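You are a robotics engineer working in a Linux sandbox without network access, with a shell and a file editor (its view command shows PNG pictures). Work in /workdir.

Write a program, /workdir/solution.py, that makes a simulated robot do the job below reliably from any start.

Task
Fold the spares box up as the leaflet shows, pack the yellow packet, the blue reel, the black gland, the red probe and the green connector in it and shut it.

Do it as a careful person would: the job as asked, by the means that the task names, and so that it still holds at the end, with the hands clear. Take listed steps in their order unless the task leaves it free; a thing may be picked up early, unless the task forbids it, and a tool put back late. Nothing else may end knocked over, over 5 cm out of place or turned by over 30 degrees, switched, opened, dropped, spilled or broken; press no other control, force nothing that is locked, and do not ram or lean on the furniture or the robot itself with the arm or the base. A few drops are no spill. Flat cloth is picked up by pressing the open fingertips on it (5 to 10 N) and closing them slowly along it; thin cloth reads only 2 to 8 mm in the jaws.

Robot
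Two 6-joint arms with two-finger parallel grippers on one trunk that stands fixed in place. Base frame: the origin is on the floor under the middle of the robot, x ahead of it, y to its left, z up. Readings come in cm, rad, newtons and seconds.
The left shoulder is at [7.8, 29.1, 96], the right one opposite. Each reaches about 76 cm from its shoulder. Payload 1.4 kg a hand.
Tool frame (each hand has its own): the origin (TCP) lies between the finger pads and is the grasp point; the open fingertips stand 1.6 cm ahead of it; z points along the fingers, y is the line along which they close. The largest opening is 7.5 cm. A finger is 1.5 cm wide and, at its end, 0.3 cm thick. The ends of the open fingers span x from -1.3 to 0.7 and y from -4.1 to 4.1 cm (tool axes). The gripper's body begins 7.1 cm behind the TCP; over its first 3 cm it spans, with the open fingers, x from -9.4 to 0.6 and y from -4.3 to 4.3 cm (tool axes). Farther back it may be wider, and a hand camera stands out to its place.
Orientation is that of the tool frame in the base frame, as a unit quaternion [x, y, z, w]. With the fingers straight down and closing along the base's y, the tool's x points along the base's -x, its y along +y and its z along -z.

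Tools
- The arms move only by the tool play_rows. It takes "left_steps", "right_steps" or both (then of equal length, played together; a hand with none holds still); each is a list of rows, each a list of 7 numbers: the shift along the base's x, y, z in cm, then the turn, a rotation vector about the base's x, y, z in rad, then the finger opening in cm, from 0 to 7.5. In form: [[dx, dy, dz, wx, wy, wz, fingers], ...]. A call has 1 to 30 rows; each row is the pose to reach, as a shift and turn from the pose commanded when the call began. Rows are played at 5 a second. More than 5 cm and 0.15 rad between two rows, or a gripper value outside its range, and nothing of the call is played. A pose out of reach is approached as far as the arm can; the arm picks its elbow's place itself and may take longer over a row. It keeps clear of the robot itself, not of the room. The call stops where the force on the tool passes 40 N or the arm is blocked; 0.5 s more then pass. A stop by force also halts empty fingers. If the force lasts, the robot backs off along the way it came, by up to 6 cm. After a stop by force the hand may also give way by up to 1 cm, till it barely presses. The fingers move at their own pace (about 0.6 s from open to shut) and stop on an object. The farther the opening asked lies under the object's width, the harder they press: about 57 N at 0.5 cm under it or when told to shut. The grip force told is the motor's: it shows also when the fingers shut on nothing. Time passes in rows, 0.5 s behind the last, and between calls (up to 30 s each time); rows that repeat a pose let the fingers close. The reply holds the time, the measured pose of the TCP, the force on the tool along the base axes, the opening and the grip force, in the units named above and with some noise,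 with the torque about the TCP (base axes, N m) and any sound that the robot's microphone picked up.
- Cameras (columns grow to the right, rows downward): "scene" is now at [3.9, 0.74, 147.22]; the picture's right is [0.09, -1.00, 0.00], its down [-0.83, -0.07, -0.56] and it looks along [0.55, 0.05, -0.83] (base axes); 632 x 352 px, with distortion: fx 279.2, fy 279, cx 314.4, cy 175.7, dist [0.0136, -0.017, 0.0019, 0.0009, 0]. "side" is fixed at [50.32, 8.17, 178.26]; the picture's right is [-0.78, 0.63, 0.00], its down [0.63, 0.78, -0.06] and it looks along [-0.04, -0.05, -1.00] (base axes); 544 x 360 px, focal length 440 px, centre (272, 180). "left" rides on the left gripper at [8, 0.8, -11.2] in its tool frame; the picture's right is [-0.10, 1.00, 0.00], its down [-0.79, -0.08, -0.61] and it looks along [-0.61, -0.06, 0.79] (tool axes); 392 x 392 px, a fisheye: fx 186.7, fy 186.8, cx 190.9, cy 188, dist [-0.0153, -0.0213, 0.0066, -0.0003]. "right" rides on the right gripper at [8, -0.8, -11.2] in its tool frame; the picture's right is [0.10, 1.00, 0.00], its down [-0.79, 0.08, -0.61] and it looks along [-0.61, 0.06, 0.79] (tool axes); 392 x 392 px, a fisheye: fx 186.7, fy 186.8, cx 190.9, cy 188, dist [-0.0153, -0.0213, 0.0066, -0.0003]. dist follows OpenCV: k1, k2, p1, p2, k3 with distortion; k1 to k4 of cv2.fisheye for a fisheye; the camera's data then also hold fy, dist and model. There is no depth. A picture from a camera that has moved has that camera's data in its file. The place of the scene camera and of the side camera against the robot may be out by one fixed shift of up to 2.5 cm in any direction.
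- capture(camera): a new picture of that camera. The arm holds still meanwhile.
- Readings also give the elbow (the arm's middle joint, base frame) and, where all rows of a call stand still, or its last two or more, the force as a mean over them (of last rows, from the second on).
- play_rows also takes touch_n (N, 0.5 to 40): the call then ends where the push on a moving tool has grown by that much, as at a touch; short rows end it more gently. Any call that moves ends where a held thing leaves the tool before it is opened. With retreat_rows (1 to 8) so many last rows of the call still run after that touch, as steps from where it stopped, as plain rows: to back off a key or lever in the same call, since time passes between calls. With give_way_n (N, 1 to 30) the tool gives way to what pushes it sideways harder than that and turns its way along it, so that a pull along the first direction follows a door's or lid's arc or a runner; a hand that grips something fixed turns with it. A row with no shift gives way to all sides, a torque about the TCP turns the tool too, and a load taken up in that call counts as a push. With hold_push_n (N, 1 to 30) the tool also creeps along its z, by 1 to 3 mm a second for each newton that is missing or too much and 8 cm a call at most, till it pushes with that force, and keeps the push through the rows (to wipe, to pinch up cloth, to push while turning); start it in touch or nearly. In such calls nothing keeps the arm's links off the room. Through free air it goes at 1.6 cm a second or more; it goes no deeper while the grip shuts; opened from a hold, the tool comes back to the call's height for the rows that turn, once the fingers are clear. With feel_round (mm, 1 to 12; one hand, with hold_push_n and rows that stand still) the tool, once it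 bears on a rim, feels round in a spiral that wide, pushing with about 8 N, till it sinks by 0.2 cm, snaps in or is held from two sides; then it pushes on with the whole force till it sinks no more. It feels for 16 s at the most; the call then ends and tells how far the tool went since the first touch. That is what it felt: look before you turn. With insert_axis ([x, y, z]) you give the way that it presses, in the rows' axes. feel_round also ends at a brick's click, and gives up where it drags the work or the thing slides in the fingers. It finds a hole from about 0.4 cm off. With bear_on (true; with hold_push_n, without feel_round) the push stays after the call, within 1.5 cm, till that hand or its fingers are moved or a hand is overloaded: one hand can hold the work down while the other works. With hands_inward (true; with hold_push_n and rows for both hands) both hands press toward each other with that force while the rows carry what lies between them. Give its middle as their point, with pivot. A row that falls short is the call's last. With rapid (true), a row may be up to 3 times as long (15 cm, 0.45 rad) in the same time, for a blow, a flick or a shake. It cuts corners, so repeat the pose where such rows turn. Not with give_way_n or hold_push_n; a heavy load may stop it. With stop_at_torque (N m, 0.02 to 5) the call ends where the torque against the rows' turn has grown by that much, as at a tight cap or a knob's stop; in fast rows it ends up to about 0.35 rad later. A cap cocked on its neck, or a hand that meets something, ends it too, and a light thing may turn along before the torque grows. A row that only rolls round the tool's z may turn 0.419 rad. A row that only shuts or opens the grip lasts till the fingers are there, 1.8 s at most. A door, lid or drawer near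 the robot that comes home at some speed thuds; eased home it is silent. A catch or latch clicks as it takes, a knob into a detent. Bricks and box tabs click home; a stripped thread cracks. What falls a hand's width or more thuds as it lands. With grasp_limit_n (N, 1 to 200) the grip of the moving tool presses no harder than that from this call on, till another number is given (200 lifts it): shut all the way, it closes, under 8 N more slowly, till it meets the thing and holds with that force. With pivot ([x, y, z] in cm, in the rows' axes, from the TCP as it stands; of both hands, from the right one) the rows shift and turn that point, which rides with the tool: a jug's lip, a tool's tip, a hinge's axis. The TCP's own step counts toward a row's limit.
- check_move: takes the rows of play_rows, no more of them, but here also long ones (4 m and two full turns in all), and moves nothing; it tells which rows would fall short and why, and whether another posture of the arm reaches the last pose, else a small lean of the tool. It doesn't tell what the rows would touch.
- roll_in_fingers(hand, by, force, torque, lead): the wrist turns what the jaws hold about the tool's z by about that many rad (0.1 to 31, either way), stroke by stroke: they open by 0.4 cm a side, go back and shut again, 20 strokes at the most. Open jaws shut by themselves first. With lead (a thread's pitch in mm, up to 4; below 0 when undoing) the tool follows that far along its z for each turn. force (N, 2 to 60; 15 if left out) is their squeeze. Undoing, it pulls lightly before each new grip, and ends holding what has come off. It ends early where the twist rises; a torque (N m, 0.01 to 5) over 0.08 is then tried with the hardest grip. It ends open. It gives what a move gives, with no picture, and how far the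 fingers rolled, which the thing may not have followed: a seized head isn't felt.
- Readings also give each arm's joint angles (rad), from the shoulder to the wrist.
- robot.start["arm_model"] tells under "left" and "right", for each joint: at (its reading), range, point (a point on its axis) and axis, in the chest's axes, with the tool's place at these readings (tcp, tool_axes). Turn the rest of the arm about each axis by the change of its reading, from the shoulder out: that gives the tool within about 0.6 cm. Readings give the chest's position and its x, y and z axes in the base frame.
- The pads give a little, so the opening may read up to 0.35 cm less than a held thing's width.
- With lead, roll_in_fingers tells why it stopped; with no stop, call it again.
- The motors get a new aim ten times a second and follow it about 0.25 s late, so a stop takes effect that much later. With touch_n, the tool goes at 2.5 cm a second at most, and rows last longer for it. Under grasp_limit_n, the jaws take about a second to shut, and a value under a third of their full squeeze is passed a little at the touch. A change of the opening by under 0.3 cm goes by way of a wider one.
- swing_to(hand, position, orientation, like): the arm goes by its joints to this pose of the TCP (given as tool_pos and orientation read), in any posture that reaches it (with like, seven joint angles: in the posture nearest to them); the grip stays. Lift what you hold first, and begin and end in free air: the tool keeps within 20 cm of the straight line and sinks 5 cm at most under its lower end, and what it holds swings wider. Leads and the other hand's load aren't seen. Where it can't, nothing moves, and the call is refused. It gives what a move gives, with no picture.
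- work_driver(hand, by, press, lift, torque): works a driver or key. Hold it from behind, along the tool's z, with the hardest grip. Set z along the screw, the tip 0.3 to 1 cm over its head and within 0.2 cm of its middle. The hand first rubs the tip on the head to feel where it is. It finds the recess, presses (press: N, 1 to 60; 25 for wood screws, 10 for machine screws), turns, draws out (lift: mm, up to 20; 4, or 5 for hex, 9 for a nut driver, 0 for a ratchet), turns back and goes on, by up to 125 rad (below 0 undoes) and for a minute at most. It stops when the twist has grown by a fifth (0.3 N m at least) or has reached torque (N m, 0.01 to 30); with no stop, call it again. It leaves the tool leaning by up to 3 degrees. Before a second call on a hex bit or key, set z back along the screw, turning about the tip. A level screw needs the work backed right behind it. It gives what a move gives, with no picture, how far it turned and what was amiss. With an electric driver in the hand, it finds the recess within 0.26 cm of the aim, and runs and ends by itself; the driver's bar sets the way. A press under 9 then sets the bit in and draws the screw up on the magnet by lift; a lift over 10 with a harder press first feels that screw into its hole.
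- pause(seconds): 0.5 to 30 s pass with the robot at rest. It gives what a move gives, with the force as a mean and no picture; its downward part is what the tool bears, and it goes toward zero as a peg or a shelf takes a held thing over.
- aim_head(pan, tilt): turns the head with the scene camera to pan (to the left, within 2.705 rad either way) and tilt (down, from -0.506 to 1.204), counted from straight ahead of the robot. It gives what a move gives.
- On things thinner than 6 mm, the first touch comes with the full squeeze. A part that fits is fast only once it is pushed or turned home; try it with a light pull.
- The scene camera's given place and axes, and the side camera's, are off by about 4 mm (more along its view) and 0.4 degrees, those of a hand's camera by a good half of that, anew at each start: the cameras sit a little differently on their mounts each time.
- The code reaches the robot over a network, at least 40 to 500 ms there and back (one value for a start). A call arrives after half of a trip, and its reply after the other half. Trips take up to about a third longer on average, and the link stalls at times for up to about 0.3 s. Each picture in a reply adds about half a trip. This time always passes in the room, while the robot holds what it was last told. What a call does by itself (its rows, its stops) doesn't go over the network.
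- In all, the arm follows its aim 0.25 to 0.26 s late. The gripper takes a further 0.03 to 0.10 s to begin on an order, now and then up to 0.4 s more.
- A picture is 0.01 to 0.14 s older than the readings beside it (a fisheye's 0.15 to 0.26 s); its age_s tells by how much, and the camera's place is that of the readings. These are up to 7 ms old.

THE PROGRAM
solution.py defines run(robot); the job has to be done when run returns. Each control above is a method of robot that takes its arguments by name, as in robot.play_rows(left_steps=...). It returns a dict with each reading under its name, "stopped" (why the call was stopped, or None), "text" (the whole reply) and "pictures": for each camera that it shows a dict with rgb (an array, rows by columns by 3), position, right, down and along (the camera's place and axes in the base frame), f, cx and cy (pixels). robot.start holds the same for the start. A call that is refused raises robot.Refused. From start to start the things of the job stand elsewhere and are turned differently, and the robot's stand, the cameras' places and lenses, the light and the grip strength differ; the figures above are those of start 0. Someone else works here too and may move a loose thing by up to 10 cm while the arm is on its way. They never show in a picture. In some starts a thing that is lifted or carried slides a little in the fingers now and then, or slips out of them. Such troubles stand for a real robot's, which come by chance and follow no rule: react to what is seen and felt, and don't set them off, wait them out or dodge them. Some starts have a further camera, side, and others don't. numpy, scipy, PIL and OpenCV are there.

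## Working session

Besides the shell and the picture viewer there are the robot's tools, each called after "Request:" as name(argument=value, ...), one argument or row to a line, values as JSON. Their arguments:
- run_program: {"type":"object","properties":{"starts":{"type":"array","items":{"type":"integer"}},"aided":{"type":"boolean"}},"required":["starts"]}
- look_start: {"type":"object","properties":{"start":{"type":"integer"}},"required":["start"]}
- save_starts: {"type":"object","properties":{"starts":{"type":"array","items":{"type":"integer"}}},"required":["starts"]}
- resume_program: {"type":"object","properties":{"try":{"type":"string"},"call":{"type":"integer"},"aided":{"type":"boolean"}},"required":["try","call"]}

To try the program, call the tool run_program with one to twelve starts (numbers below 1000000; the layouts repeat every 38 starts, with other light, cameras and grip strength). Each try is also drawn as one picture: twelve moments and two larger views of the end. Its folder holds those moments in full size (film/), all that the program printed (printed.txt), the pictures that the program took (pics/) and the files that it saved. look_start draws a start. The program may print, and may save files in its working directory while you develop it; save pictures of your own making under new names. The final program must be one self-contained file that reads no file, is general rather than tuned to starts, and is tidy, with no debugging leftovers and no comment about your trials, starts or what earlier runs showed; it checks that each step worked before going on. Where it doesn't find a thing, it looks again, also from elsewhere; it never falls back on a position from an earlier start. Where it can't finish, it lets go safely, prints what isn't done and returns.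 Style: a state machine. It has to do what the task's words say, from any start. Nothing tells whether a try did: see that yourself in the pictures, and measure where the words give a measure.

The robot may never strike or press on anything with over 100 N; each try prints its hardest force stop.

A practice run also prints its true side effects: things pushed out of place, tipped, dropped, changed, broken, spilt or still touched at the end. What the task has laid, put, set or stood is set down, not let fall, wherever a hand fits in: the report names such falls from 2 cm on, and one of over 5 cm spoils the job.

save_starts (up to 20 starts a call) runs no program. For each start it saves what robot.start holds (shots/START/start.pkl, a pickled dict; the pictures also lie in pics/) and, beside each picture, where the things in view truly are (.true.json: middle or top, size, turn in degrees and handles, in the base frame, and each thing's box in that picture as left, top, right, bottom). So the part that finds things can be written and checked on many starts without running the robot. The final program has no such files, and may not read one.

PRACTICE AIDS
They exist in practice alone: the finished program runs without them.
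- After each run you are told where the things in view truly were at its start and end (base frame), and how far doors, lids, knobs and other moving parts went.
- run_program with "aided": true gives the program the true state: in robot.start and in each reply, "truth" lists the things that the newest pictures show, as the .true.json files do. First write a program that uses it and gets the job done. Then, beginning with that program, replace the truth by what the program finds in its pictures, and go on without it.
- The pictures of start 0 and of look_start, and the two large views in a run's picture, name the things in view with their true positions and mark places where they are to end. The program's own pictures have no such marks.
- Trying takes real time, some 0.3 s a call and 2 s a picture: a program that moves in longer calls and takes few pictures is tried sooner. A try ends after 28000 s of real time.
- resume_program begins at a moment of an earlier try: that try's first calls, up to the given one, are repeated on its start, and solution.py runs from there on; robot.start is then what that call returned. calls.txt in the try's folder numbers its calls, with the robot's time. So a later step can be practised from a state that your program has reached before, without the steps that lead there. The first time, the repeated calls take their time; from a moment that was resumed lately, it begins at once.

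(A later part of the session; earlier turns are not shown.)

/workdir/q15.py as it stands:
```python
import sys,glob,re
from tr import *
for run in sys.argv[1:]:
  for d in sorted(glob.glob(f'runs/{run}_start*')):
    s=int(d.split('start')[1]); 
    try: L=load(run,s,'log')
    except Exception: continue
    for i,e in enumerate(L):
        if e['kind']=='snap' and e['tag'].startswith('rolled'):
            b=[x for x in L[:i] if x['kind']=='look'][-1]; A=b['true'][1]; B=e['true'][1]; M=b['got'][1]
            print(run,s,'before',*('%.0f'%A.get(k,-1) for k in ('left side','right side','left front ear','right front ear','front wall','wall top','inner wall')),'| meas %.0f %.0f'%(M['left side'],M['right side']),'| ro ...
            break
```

```bash
cd /workdir
grep -n -i "upright\|rolled\|STOP\|down \|squeezed\|relaxed\|eased\|let go\|Stopped" runs/068_start105/printed.txt | cut -c1-200 | head -70
```

```text
24:   STOP 198 row 9 (left hand): the held thing left the tool; the commanded pose i [-0.5, -0.1, -0.1] [0.7, 0.4, 0.3]
36:   STOP 259 row 9 (left hand): the held thing left the tool; the commanded pose i [1.8, -1.6, -0.9] [0.9, -0.3, 0.1]
57:     upright [ 3.6 -7.2  4.1] [ 3.6 -5.2  5.5] FW=91 WT=59 IW=8 LS=87 RS=86 LFE=94? RFE=96 @40.7,0.5,183 t0 gap 4.85 f2 [-0.3, 4.3, 7.1] [0.1, -0.4, 19.4]
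58:     rolled [ 4.1 -5.3  2.8] FW=90 WT=96 IW=24 LS=90 RS=90 LFE=94? RFE=92 @40.7,0.5,183 t0 gap 4.14 f1 [1.6, -1.2, 3.6] [-1.1, -0.3, 21.5]
59:     down 0 8 [ 4.4 -5.8  1.5] FW=90 WT=98 IW=46 LS=90 RS=90 LFE=94? RFE=92 @40.7,0.5,183 t0 gap 3.83 f1 [-0.2, -0.8, 3.8] [0.1, 0.5, 20.4]
61:     squeezed [ 4.2 -6.8  1.6] FW=90 WT=66 IW=114 LS=90 RS=90 LFE=94? RFE=90 @40.8,0.5,183 t0 gap 0.85 f46 [-0.5, -0.1, 4.6] [-0.4, 0.1, 20.5]
62:     relaxed 0.05 [ 4.1 -6.7  1.6] FW=90 WT=69 IW=109 LS=88 RS=89 LFE=94? RFE=90 @40.8,0.5,183 t0 gap 1.02 f10 [-0.6, 0.4, 4.5] [-0.2, -0.6, 19.5]
63:     eased [ 4.2 -6.8  1.4] FW=90 WT=70 IW=109 LS=88 RS=89 LFE=94? RFE=90 @40.8,0.5,183 t0 gap 1.01 f9 [-1.8, 0.1, 11.9] [0.1, -0.1, 20.6]
64:     squeezed [ 3.8 -6.7  1.5] FW=90 WT=66 IW=114 LS=88 RS=89 LFE=94? RFE=90 @40.8,0.5,183 t0 gap 0.83 f51 [-0.2, -1.1, 3.6] [-1.1, -0.4, 20.5]
65:     relaxed 0.12 [ 3.8 -6.7  1.5] FW=90 WT=70 IW=108 LS=88 RS=89 LFE=94? RFE=90 @40.8,0.5,183 t0 gap 1.04 f7 [-1.0, -0.1, 4.7] [-1.4, -0.6, 20.0]
66:     eased [ 3.9 -6.7  1.3] FW=90 WT=70 IW=108 LS=88 RS=89 LFE=94? RFE=90 @40.8,0.5,183 t0 gap 1.03 f7 [0.4, 0.2, 10.6] [0.0, 0.4, 20.3]
67:     squeezed [ 3.7 -6.7  1.7] FW=90 WT=66 IW=114 LS=88 RS=89 LFE=94? RFE=90 @40.8,0.5,183 t0 gap 0.83 f51 [-1.1, -0.4, 5.0] [-0.2, -0.3, 20.7]
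68:     relaxed 0.02 [ 3.7 -6.7  1.6] FW=90 WT=69 IW=109 LS=88 RS=89 LFE=94? RFE=90 @40.8,0.5,183 t0 gap 1.00 f10 [-0.3, 1.6, 5.0] [-0.6, 0.0, 20.7]
69:     eased [ 3.8 -6.7  1.5] FW=90 WT=69 IW=109 LS=88 RS=89 LFE=94? RFE=90 @40.8,0.5,183 t0 gap 0.99 f9 [0.0, -0.2, 10.1] [0.1, 0.7, 20.2]
70:     squeezed [ 4.3 -6.8  1.5] FW=90 WT=66 IW=114 LS=88 RS=89 LFE=94? RFE=90 @40.8,0.4,183 t0 gap 0.84 f46 [-0.8, 0.3, 3.6] [0.3, 0.1, 21.2]
71:     relaxed 0.08 [ 4.  -6.7  1.4] FW=90 WT=70 IW=108 LS=88 RS=89 LFE=94? RFE=90 @40.8,0.4,183 t0 gap 1.02 f7 [-2.1, 0.1, 4.5] [-0.2, -0.2, 21.2]
72:     eased [ 4.2 -6.7  1.3] FW=90 WT=70 IW=108 LS=88 RS=89 LFE=94? RFE=90 @40.8,0.4,183 t0 gap 1.01 f6 [-0.7, 0.3, 10.2] [-0.8, -1.0, 20.3]
73:     let go [ 7.1 -6.9  8.6] FW=52 WT=52 IW=64 LS=87 RS=89 LFE=94? RFE=90 @40.8,0.4,183 t0 gap 6.48 f0 [0.8, -2.2, -1.8] [-0.5, -1.1, 21.8]
76:     upright [ 4.7 -8.1  2.3] [ 4.7 -6.1  3.8] FW=68 WT=51 IW=64 LS=89 RS=89 LFE=88? RFE=90 @40.8,0.4,183 t0 gap 4.98 f1 [-1.1, 3.0, 1.9] [-0.1, 1.5, 21.3]
77:     rolled [ 4.7 -5.9  3.8] FW=79 WT=32 IW=87 LS=92 RS=89 LFE=88? RFE=90 @40.8,0.4,183 t0 gap 4.23 f5 [-4.3, 6.8, 17.6] [-1.6, 0.0, 22.2]
78:     down -5 17.5 [ 4.8 -5.8  3. ] FW=90 WT=20 IW=104 LS=92 RS=89 LFE=88? RFE=90 @40.9,0.4,183 t0 gap 3.93 f11 [-2.6, -3.3, 19.8] [-0.4, -0.7, 22.2]
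80:     squeezed [ 4.3 -6.9  2.6] FW=90 WT=59 IW=120 LS=90 RS=89 LFE=88? RFE=90 @40.9,0.4,183 t0 gap 0.83 f39 [-3.8, 1.5, 12.7] [-1.0, -0.4, 21.8]
81:     relaxed 0.05 [ 4.  -6.9  1.8] FW=90 WT=68 IW=112 LS=88 RS=89 LFE=88? RFE=90 @40.9,0.4,183 t0 gap 0.91 f6 [-2.0, -0.1, 6.5] [-1.4, -0.5, 20.7]
82:     eased [ 4.1 -6.9  1.3] FW=90 WT=71 IW=109 LS=88 RS=89 LFE=88? RFE=90 @40.9,0.4,183 t0 gap 0.91 f6 [0.0, 0.3, 9.3] [-0.4, -1.1, 22.5]
83:     squeezed [ 4.2 -6.9  1.6] FW=90 WT=63 IW=117 LS=88 RS=89 LFE=88? RFE=90 @40.9,0.4,183 t0 gap 0.82 f44 [-0.3, -0.4, 5.2] [-0.4, -0.2, 21.2]
84:     relaxed 0.12 [ 4.  -6.8  1.4] FW=90 WT=67 IW=112 LS=88 RS=89 LFE=88? RFE=90 @40.9,0.4,183 t0 gap 0.93 f2 [-0.9, 1.1, 3.3] [0.3, -0.9, 22.3]
85:     eased [ 4.4 -6.9  0.5] FW=90 WT=70 IW=110 LS=88 RS=89 LFE=88? RFE=90 @40.9,0.4,183 t0 gap 0.93 f3 [0.7, -1.5, 4.0] [0.0, -0.1, 22.1]
86:     squeezed [ 4.3 -6.9  1.4] FW=90 WT=62 IW=118 LS=88 RS=89 LFE=88? RFE=90 @40.9,0.4,183 t0 gap 0.85 f43 [-1.4, -0.4, 3.5] [-0.9, -1.1, 21.5]
87:     relaxed 0.02 [ 4.1 -6.7  1.3] FW=90 WT=69 IW=111 LS=88 RS=89 LFE=88? RFE=90 @40.9,0.4,183 t0 gap 1.27 f1 [-0.4, -0.8, 1.5] [-0.2, -0.2, 21.8]
88:     eased [ 4.2 -6.8  1.1] FW=90 WT=69 IW=111 LS=88 RS=89 LFE=88? RFE=90 @40.9,0.4,183 t0 gap 0.91 f7 [0.3, 0.1, 11.4] [-0.3, 0.2, 21.3]
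89:     squeezed [ 4.4 -6.9  1.2] FW=90 WT=62 IW=117 LS=88 RS=88 LFE=88? RFE=90 @41.0,0.4,182 t0 gap 0.86 f51 [-0.3, -1.2, 2.8] [-0.2, 0.2, 21.1]
90:     relaxed 0.08 [ 4.2 -6.8  1.1] FW=90 WT=67 IW=113 LS=88 RS=88 LFE=88? RFE=90 @41.0,0.4,182 t0 gap 0.94 f3 [-0.2, -0.1, 0.7] [-0.3, 0.4, 21.8]
91:     eased [ 4.4 -6.9  0.6] FW=90 WT=69 IW=111 LS=88 RS=88 LFE=88? RFE=90 @41.0,0.4,182 t0 gap 0.94 f3 [0.7, -0.2, 4.9] [-0.9, 0.3, 22.6]
92:     let go [ 7.1 -7.   8.7] FW=52 WT=42 IW=71 LS=87 RS=88 LFE=88? RFE=90 @41.0,0.4,182 t0 gap 6.52 f0 [0.1, -0.2, -0.5] [-0.3, -0.1, 21.3]
95:     upright [ 4.8 -8.1  2.3] [ 4.7 -6.1  3.8] FW=71 WT=43 IW=72 LS=87 RS=88 LFE=88? RFE=90 @41.0,0.4,182 t0 gap 5.03 f1 [0.4, 2.1, 1.2] [-0.8, 0.1, 20.9]
96:     rolled [ 4.9 -5.8  2.2] FW=84 WT=42 IW=95 LS=90 RS=90 LFE=88? RFE=89 @41.0,0.4,182 t0 gap 4.08 f1 [1.1, -0.4, 2.0] [-1.1, 0.1, 22.2]
97:     down 0 8 [ 5.6 -7.1  0.6] FW=89 WT=64 IW=102 LS=90 RS=90 LFE=88? RFE=90 @41.0,0.4,182 t0 gap 3.74 f0 [-1.5, 0.1, 1.7] [0.2, 0.5, 20.9]
99:     squeezed [ 5.1 -7.   0.9] FW=90 WT=65 IW=115 LS=89 RS=90 LFE=88? RFE=90 @41.0,0.3,182 t0 gap 0.86 f51 [-2.1, 0.8, 1.6] [-0.4, 0.4, 20.9]
100:     relaxed 0.05 [ 4.8 -7.   0.9] FW=90 WT=68 IW=112 LS=89 RS=90 LFE=88? RFE=90 @41.0,0.3,182 t0 gap 0.92 f4 [-0.7, 0.3, 1.5] [0.1, 0.6, 20.3]
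101:     eased [ 4.9 -7.   0.7] FW=90 WT=68 IW=112 LS=89 RS=90 LFE=88? RFE=90 @41.0,0.3,182 t0 gap 0.92 f4 [0.7, -1.7, 6.9] [-0.3, 0.9, 20.3]
102:     squeezed [ 4.2 -6.9  1.4] FW=90 WT=61 IW=119 LS=88 RS=89 LFE=88? RFE=90 @41.0,0.3,182 t0 gap 0.83 f41 [-0.5, 0.3, 2.5] [-1.0, 0.5, 21.0]
103:     relaxed 0.12 [ 4.1 -6.9  1.3] FW=90 WT=68 IW=112 LS=88 RS=89 LFE=88? RFE=90 @41.0,0.3,182 t0 gap 0.88 f23 [0.3, -0.9, 1.6] [-0.7, -0.2, 20.7]
104:     eased [ 4.7 -7.1  0.3] FW=90 WT=72 IW=108 LS=88 RS=88 LFE=88? RFE=90 @41.0,0.3,182 t0 gap 1.11 f1 [0.1, 1.0, 7.7] [0.3, -0.1, 18.3]
105:     squeezed [ 4.4 -6.9  1.3] FW=90 WT=60 IW=119 LS=88 RS=88 LFE=88? RFE=90 @41.1,0.3,182 t0 gap 0.83 f51 [-0.5, -0.5, 3.0] [-0.1, 0.8, 20.5]
106:     relaxed 0.02 [ 4.  -6.9  1.2] FW=90 WT=68 IW=112 LS=88 RS=88 LFE=88? RFE=90 @41.1,0.3,182 t0 gap 0.86 f43 [-0.3, -0.5, 2.6] [-0.2, 1.2, 21.3]
107:     eased [ 4.1 -6.9  1.1] FW=90 WT=69 IW=111 LS=88 RS=88 LFE=88? RFE=90 @41.1,0.3,182 t0 gap 0.86 f28 [-0.3, -0.2, 10.6] [0.1, 0.0, 20.4]
108:     squeezed [ 4.2 -6.9  1.5] FW=90 WT=64 IW=116 LS=88 RS=88 LFE=88? RFE=90 @41.1,0.3,182 t0 gap 0.81 f44 [-1.0, 0.8, 3.8] [-0.5, -0.7, 19.9]
109:     relaxed 0.08 [ 4.  -6.9  1.4] FW=90 WT=68 IW=112 LS=88 RS=88 LFE=88? RFE=90 @41.1,0.3,182 t0 gap 0.94 f6 [-1.3, 0.0, 4.5] [0.3, 0.3, 20.0]
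110:     eased [ 4.2 -6.9  1.2] FW=90 WT=68 IW=112 LS=88 RS=88 LFE=88? RFE=90 @41.1,0.3,182 t0 gap 0.94 f6 [-0.1, 0.1, 8.3] [-0.2, 0.7, 20.4]
111:     let go [ 7.1 -6.8  8.5] FW=52 WT=42 IW=71 LS=87 RS=88 LFE=88? RFE=89 @41.1,0.3,182 t0 gap 6.48 f0 [0.3, -0.4, -0.8] [-0.2, -0.6, 20.2]
114:     upright [ 4.7 -8.1  2.3] [ 4.7 -6.1  3.8] FW=69 WT=43 IW=72 LS=87 RS=88 LFE=88? RFE=89 @41.1,0.3,182 t0 gap 4.98 f1 [-1.0, 2.7, 1.3] [-1.5, 0.5, 20.1]
115:   STOP 537 row 6 (left hand): the held thing left the tool; the commanded pose i [-0.2, -1.4, 1.9] [-0.4, -0.8, -0.7]
116:     rolled [ 4.8 -5.7  2.3] FW=85 WT=46 IW=92 LS=89 RS=90 LFE=88? RFE=89 @41.1,0.0,182 t0 gap 4.14 f1 [0.4, -1.9, 1.4] [-0.6, -1.3, 22.7]
117:     down 0 8 [ 5.6 -7.   0.6] FW=89 WT=65 IW=104 LS=89 RS=90 LFE=88? RFE=90 @41.1,0.0,182 t0 gap 3.73 f1 [0.4, 0.3, 0.7] [-1.0, -0.6, 23.0]
119:     squeezed [ 5.2 -6.6  0.9] FW=90 WT=67 IW=113 LS=89 RS=89 LFE=88? RFE=90 @41.2,0.0,182 t0 gap 0.87 f51 [-0.4, -2.6, 0.9] [-0.2, 0.1, 21.6]
120:     relaxed 0.05 [ 4.9 -6.6  0.9] FW=90 WT=68 IW=112 LS=89 RS=89 LFE=88? RFE=90 @41.2,0.0,182 t0 gap 0.91 f4 [-1.0, -2.0, 1.1] [0.0, 0.5, 22.2]
121:     eased [ 5.  -6.6  0.7] FW=90 WT=68 IW=112 LS=89 RS=89 LFE=88? RFE=90 @41.2,0.0,182 t0 gap 0.91 f4 [-1.1, -1.4, 6.4] [-1.3, -0.1, 21.4]
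122:     squeezed [ 4.2 -6.5  1.3] FW=90 WT=64 IW=116 LS=89 RS=89 LFE=88? RFE=90 @41.2,0.0,182 t0 gap 0.85 f51 [0.0, -2.0, 3.5] [-0.7, 0.2, 21.6]
123:     relaxed 0.12 [ 4.1 -6.5  1.2] FW=90 WT=67 IW=112 LS=89 RS=89 LFE=88? RFE=90 @41.2,0.0,182 t0 gap 0.94 f3 [-1.8, 0.1, 1.6] [-0.9, 0.0, 22.5]
124:     eased [ 4.2 -6.6  0.8] FW=90 WT=69 IW=111 LS=89 RS=89 LFE=88? RFE=90 @41.2,0.0,182 t0 gap 0.95 f3 [0.5, -1.4, 4.5] [-0.5, 0.9, 22.8]
125:     squeezed [ 4.  -6.5  1.6] FW=90 WT=66 IW=114 LS=88 RS=89 LFE=88? RFE=90 @41.2,0.0,182 t0 gap 0.83 f51 [-0.5, -0.3, 4.2] [-1.3, 0.3, 21.9]
126:     relaxed 0.02 [ 3.9 -6.6  1.5] FW=90 WT=68 IW=112 LS=88 RS=89 LFE=88? RFE=90 @41.3,0.0,182 t0 gap 0.88 f30 [-0.9, 0.4, 2.5] [-1.3, -0.5, 21.8]
127:     eased [ 4.  -6.5  1.4] FW=90 WT=68 IW=112 LS=88 RS=89 LFE=88? RFE=90 @41.3,0.0,182 t0 gap 0.88 f30 [-1.0, -1.0, 11.5] [0.1, 0.1, 21.9]
128:     squeezed [ 4.1 -6.6  1.5] FW=90 WT=65 IW=115 LS=88 RS=89 LFE=88? RFE=90 @41.3,0.0,182 t0 gap 0.86 f46 [-1.4, -1.2, 3.9] [-1.2, 0.0, 23.0]
129:     relaxed 0.08 [ 4.  -6.5  1.3] FW=90 WT=67 IW=112 LS=88 RS=89 LFE=88? RFE=90 @41.3,0.0,182 t0 gap 0.97 f2 [-0.7, -0.3, 1.5] [-0.5, -1.4, 22.3]
130:   STOP 573 row 3 (left hand): the held thing left the tool; the commanded pose i [0.4, 0.5, -0.4] [0.3, -0.1, 0.5]
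131:     eased [ 4.4 -6.7  0.5] FW=90 WT=71 IW=110 LS=88 RS=89 LFE=88? RFE=90 @41.2,0.0,182 t0 gap 0.97 f2 [0.8, -2.2, 3.3] [-0.6, 0.3, 22.4]
132:     let go [ 7.  -7.   8.7] FW=52 WT=43 IW=71 LS=87 RS=89 LFE=88? RFE=90 @41.2,0.0,182 t0 gap 6.51 f0 [0.3, -0.7, -0.4] [-0.6, -0.7, 22.4]
135:     upright [ 4.7 -8.1  2.3] [ 4.7 -6.1  3.9] FW=69 WT=43 IW=72 LS=87 RS=89 LFE=88? RFE=90 @41.2,0.0,182 t0 gap 5.02 f1 [-0.9, 2.9, 0.5] [-1.9, 0.7, 20.5]
136:   STOP 599 row 6 (left hand): the held thing left the tool; the commanded pose i [-0.1, -0.1, -1.1] [-1.1, 0.1, 1.0]
```

```bash
cd /workdir && for s in 76 78 79 80 84 85 97 92 104; do echo "== $s"; grep -i "upright\|STOP" runs/068_start$s/printed.txt | cut -c1-150; done; python3 q15.py 068 | cut -c1-170
```

```text
== 76
     upright [ 3.8 -7.2  3.9] [ 3.8 -5.2  5.3] FW=91 WT=63 IW=11 LS=88 RS=87 LFE=94? RFE=92 @40.2,0.2,179 t0 gap 4.82 f1 [-1.3, 1.6, 4.4] [-0.1, -0.3,
   STOP 468 row 10 (right hand): the arm was blocked (hand on something outside); [-0.2, 0.5, 0.2] [0.2, -0.3, 0.4]
== 78
   STOP 167 row 9 (left hand): the held thing left the tool; the commanded pose i [2.9, -1.3, -0.8] [0.3, 0.7, -0.6]
     upright [ 3.7 -7.3  3.9] [ 3.8 -5.3  5.3] FW=91 WT=62 IW=9 LS=87 RS=88 LFE=96? RFE=95 @40.7,1.4,182 t0 gap 4.92 f2 [0.2, 3.3, 6.1] [0.2, 0.9, 18.
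== 79
     upright [ 3.6 -7.1  4.1] [ 3.6 -5.2  5.6] FW=91 WT=55 IW=11 LS=86 RS=88 LFE=95? RFE=96 @40.2,0.7,184 t0 gap 4.89 f1 [-0.7, 1.5, 3.7] [-0.1, 1.2, 
   STOP 504 row 10 (right hand): the arm was blocked (hand on something outside); [0.0, 0.1, 0.2] [0.4, -0.3, -0.8]
   STOP 545 row 9 (right hand): the held thing left the tool; the commanded pose  [0.8, -0.7, 0.1] [-0.3, 0.7, -0.3]
== 80
   STOP 169 row 9 (left hand): the held thing left the tool; the commanded pose i [1.2, -1.7, -1.0] [-0.5, 0.2, 0.6]
   STOP 254 row 9 (left hand): the held thing left the tool; the commanded pose i [3.4, -2.2, 0.0] [0.3, -0.3, 0.1]
     upright [ 3.6 -7.2  4. ] [ 3.7 -5.2  5.4] FW=91 WT=60 IW=10 LS=86 RS=87 LFE=94? RFE=96 @40.3,0.7,183 t0 gap 4.87 f2 [0.0, 0.3, 4.0] [-0.7, 0.6, 2
   STOP 513 row 9 (right hand): the held thing left the tool; the commanded pose  [0.3, -1.0, -0.4] [1.0, 0.2, -0.6]
== 84
   STOP 210 row 10 (left hand): the arm was blocked (hand on something outside);  [0.6, -0.1, -1.3] [-0.7, 0.0, 0.1]
   STOP 247 row 1 (left hand): the force on the tool passed its limit at 40 N (th [0.2, -0.5, 0.3] [0.1, 0.5, 0.1]
   STOP 421 row 4 (left hand): the force on the tool passed its limit at 40 N (th [2.8, -0.7, -0.2] [0.3, 0.4, 0.1]
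     upright [ 3.7 -7.4  3.7] [ 3.8 -5.4  5.2] FW=91 WT=59 IW=16 LS=87 RS=87 LFE=91? RFE=95 @39.9,0.8,183 t0 gap 4.87 f0 [0.2, 1.7, 5.1] [0.3, 0.9, 20
   STOP 698 row 10 (right hand): the arm was blocked (hand on something outside); [-0.2, -0.1, 0.3] [1.2, 0.7, -2.0]
   STOP 722 row 10 (right hand): the arm was blocked (hand on something outside); [0.7, 0.6, 1.1] [-1.1, -0.6, -1.4]
== 85
   STOP 333 row 5 (left hand): the force on the tool passed its limit at 40 N (th [1.9, -1.1, 0.8] [-0.6, -0.7, 0.3]
     upright [ 3.7 -7.4  3.9] [ 3.7 -5.4  5.3] FW=91 WT=44 IW=36 LS=86 RS=89 LFE=93? RFE=93 @40.4,1.5,181 t0 gap 4.89 f0 [0.3, 2.3, 3.8] [-0.4, -0.8, 
   STOP 551 row 10 (right hand): the arm was blocked (hand on something outside); [0.0, 0.1, 0.9] [0.8, -0.2, -0.4]
   STOP 575 row 10 (right hand): the arm was blocked (hand on something outside); [-0.7, 0.6, -0.3] [0.4, 0.6, -1.7]
   STOP 599 row 10 (right hand): the arm was blocked (hand on something outside); [0.6, -0.1, -0.4] [0.1, 0.1, -0.4]
   STOP 623 row 10 (right hand): the arm was blocked (hand on something outside); [-0.5, -0.5, 0.1] [-0.1, -0.5, -0.2]
== 97
     upright [ 3.7 -7.1  4.1] [ 3.7 -5.1  5.5] FW=91 WT=59 IW=10 LS=86 RS=89 LFE=93? RFE=95 @41.0,0.6,183 t0 gap 4.89 f2 [0.8, 3.7, 6.8] [-0.9, 0.2, 2
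== 92
   STOP 217 row 9 (left hand): the held thing left the tool; the commanded pose i [0.7, -1.1, -1.0] [-0.1, 0.1, 0.9]
   STOP 308 row 9 (left hand): the held thing left the tool; the commanded pose i [3.5, -1.8, -0.1] [-0.5, -0.2, -0.3]
     upright [ 3.7 -7.1  4.3] [ 3.7 -5.1  5.7] FW=91 WT=52 IW=12 LS=87 RS=86 LFE=95? RFE=98 @40.9,0.2,181 t0 gap 4.86 f2 [0.6, 2.2, 4.0] [-0.8, 0.1, 2
     upright [ 5.  -8.1  2.3] [ 4.9 -6.1  3.8] FW=66 WT=51 IW=64 LS=88 RS=88 LFE=88? RFE=88 @41.0,0.2,181 t0 gap 4.95 f0 [-0.1, 1.6, 0.2] [0.2, 1.4, 2
   STOP 512 row 7 (left hand): the held thing left the tool; the commanded pose i [-1.9, 1.1, 1.9] [0.7, 1.5, 0.1]
   STOP 516 row 3 (left hand): the held thing left the tool; the commanded pose i [0.0, -0.6, 0.6] [0.3, -0.7, 0.5]
   STOP 652 row 9 (right hand): the held thing left the tool; the commanded pose  [-0.3, 0.7, -0.2] [0.6, 0.2, -0.5]
== 104
   STOP 207 row 9 (left hand): the held thing left the tool; the commanded pose i [1.1, -1.5, -0.4] [0.3, -0.1, 0.2]
     upright [ 3.7 -7.2  3.9] [ 3.7 -5.2  5.4] FW=91 WT=60 IW=10 LS=87 RS=90 LFE=94? RFE=95 @39.8,0.6,181 t0 gap 4.88 f2 [-0.1, 2.5, 4.1] [0.2, 1.0, 1
068 104 before 88 90 94 93 0 11 -1 | meas 88 90 | rolled [ 4.  -5.3  2.9] 91 98 19 91 91 94 93
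068 105 before 87 86 94 96 0 12 -1 | meas 88 88 | rolled [ 4.1 -5.3  2.8] 90 96 24 90 90 94 92
068 76 before 88 87 94 92 0 16 -0 | meas 88 84 | rolled [ 4.  -5.3  3. ] 90 98 22 90 90 94 92
068 78 before 87 88 96 94 0 12 -1 | meas 88 88 | rolled [ 4.1 -5.4  2.8] 91 98 24 90 90 96 93
068 79 before 86 88 95 95 0 15 0 | meas 90 84 | rolled [ 3.9 -5.2  3. ] 91 98 17 91 91 95 93
068 80 before 86 87 94 96 0 11 -0 | meas 88 88 | rolled [ 4.  -5.3  3.1] 91 98 19 90 90 94 93
068 84 before 87 87 91 95 0 11 4 | meas 88 86 | rolled [ 4.1 -5.4  2.9] 91 98 22 90 90 91 93
068 85 before 86 89 93 93 0 5 7 | meas 86 88 | rolled [ 4.4 -5.4  2.7] 88 94 36 90 90 93 90
068 92 before 87 86 95 98 0 14 0 | meas 88 88 | rolled [ 4.2 -5.3  2.9] 91 97 22 91 91 95 93
068 97 before 86 89 93 95 0 8 1 | meas 88 90 | rolled [ 4.1 -5.4  3. ] 91 98 24 91 91 93 93
```

```bash
cd /workdir && cat > q22.py <<'E'
import sys,glob,re
for run in sys.argv[1:]:
  for d in sorted(glob.glob(f'runs/{run}_start*')):
    out=[]
    for l in open(d+'/printed.txt'):
        m=re.match(r'\s+(down|squeezed|relaxed|eased|let go).*?\[\s*(\S+)\s+(\S+)\s+(\S+?)\s*\] FW=(\d+)\?? WT=(\d+)\?? IW=(\d+).*gap (\S+) f(\d+)',l)
        if m:
            t,x,y,z,fw,wt,iw,g,f=m.groups()
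            out.append(f'{t[0].upper()}{wt}/{iw}'+(f'(g{g[:4]} f{f} z{z})' if t[0] in 'sre' and len(out)<4 else ''))
            if t=='let go': break
    print(run,d.split('start')[1],*out[:11])
E
python3 q22.py 066 067 068
```

```text
066 27
066 29
066 30
066 31 D94/60 S66/114(g0.85 f59 z1.3) R70/110(g0.87 f26 z1.2) E69/109(g0.98 f7 z1.1) S73/108 R73/106 E80/100 S76/105 R76/104 E76/104 S75/106
066 32 D90/6
066 35 D98/46 S67/113(g0.85 f51 z1.6) R72/108(g0.84 f55 z1.5) E81/100(g0.93 f4 z0.4) L80/99
066 37 D99/40 S64/116(g0.82 f53 z1.7) R77/104(g1.01 f0 z1.5) E79/101(g0.94 f6 z1.2) L80/99
066 39
066 44 D97/50 S67/113(g0.80 f58 z1.4) R70/110(g0.89 f15 z1.4) E78/103(g0.93 f10 z0.4) S76/104 R76/104 E80/101 S78/102 R78/102 E78/102 L79/100
066 50 D96/52 S66/113(g0.83 f51 z1.5) R69/111(g0.92 f15 z1.5) E70/110(g0.92 f14 z1.5) S68/112 R70/110 E78/102 S76/104 R77/103 E78/103 S75/105
066 58 D98/44 S66/114(g0.84 f42 z1.7) R69/109(g1.05 f8 z1.7) E70/109(g0.99 f7 z1.4) S66/114 R70/109 E70/109 S66/114 R70/110 E78/102 S77/104
066 74 D97/49 S68/112(g0.84 f46 z1.5) R70/109(g0.89 f24 z1.4) E69/109(g1.00 f10 z0.8) S67/113 R71/109 E78/102 S79/102 R79/101 E79/101 L79/100
067 32 D98/46 S67/113(g0.84 f57 z1.7) R69/108(g1.03 f9 z1.7) E70/108(g1.00 f8 z1.5) S66/114 R70/108 E70/108 S67/113 R69/111 E71/109 S70/110
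067 50 D97/50 S68/112(g0.84 f51 z1.4) R70/109(g1.03 f9 z1.3) E70/109(g1.02 f9 z1.3) S67/113 R71/109 E79/100 S76/104 R77/103 E78/103 S75/106
067 52 D97/46 S67/113(g0.84 f45 z1.6) R71/110(g0.85 f51 z1.6) E81/100(g0.94 f6 z0.5) L80/99
067 54 D97/53 S66/114(g0.82 f56 z1.4) R70/110(g0.91 f15 z1.4) E70/110(g0.91 f15 z1.3) S68/112 R70/104 E70/109 S70/110 R71/109 E71/109 S68/112
067 65 D98/45 S68/112(g0.83 f57 z1.5) R76/104(g0.94 f5 z1.3) E79/102(g0.94 f5 z0.9) S77/103 R78/102 E81/99 L81/98
067 66 D98/44 S68/112(g0.86 f48 z1.6) R70/110(g0.88 f37 z1.6) E78/102(g0.94 f6 z0.8) S77/104 R77/103 E79/101 S79/102 R79/101 E79/101 L79/100
067 67 D96/63 S70/110(g0.85 f51 z0.6) R69/109(g1.02 f8 z0.5) E78/102(g0.92 f5 z0.2) S80/100 R81/100 E81/100 L81/98
067 68 D98/44 S66/114(g0.84 f56 z1.8) R70/109(g1.00 f10 z1.6) E70/109(g0.99 f9 z1.5) S65/115 R73/107 E80/100 S76/104 R76/104 E78/103 S76/105
067 71 D98/45 S66/114(g0.85 f47 z1.7) R69/108(g1.05 f8 z1.7) E70/108(g1.02 f7 z1.5) S67/113 R69/109 E69/109 S66/114 R70/110 E76/105 S74/106
067 77 D97/48 S67/113(g0.84 f56 z1.5) R70/109(g1.18 f0 z1.5) E72/108(g0.94 f7 z0.4) S72/108 R74/106 E79/101 S77/104 R78/103 E79/101 S78/102
068 104 D98/44 S66/114(g0.84 f46 z1.6) R70/108(g1.02 f9 z1.7) E70/108(g1.01 f9 z1.5) S66/114 R71/109 E80/99 L80/99
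068 105 D98/46 S66/114(g0.85 f46 z1.6) R69/109(g1.02 f10 z1.6) E70/109(g1.01 f9 z1.4) S66/114 R70/108 E70/108 S66/114 R69/109 E69/109 S66/114
068 76 D98/46 S67/113(g0.83 f57 z1.5) R70/110(g0.90 f7 z1.5) E79/101(g0.94 f8 z1.2) S79/102 R79/101 E81/99 L81/98
068 78 D98/45 S68/112(g0.83 f46 z1.5) R70/109(g0.89 f23 z1.5) E82/99(g0.91 f6 z0.5) L81/98
068 79 D98/44 S67/113(g0.82 f52 z1.7) R70/110(g0.83 f52 z1.7) E70/109(g0.93 f10 z1.3) S65/115 R70/108 E70/109 S67/113 R70/110 E73/107 S72/108
068 80 D98/44 S65/115(g0.82 f46 z1.8) R69/109(g1.03 f8 z1.7) E70/109(g0.99 f7 z1.5) S66/114 R69/108 E70/109 S65/115 R70/110 E74/106 S73/108
068 84 D98/46 S69/111(g0.85 f48 z1.6) R69/109(g1.00 f9 z1.5) E80/100(g0.92 f5 z0.9) L80/99
068 85 D97/52 S68/112(g0.84 f49 z1.6) R71/109(g0.92 f7 z1.6) E79/102(g0.93 f8 z1.2) S77/103 R79/101 E81/99 L81/98
068 92 D98/44 S66/114(g0.85 f53 z1.8) R70/109(g1.02 f6 z1.4) E69/109(g1.02 f5 z1.3) S66/114 R70/108 E70/108 S66/114 R71/109 E71/109 S68/112
068 97 D98/44 S69/111(g0.88 f44 z1.7) R73/108(g0.90 f22 z1.5) E82/98(g0.96 f3 z0.4) L82/97
```

```bash
cd /workdir; grep -l "pressed" snap/*/final.py; ls snap; for f in snap/*/final.py; do if grep -q "note('pressed\|note(f'pressed" $f; then echo $f; fi; done
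```

```text
snap/a/final.py
snap/b/final.py
snap/c/final.py
snap/d/final.py
snap/e/final.py
snap/f/final.py
snap/g/final.py
snap/h/final.py
snap/i/final.py
a
b
c
d
e
f
g
h
i
snap/b/final.py
snap/c/final.py
snap/d/final.py
```

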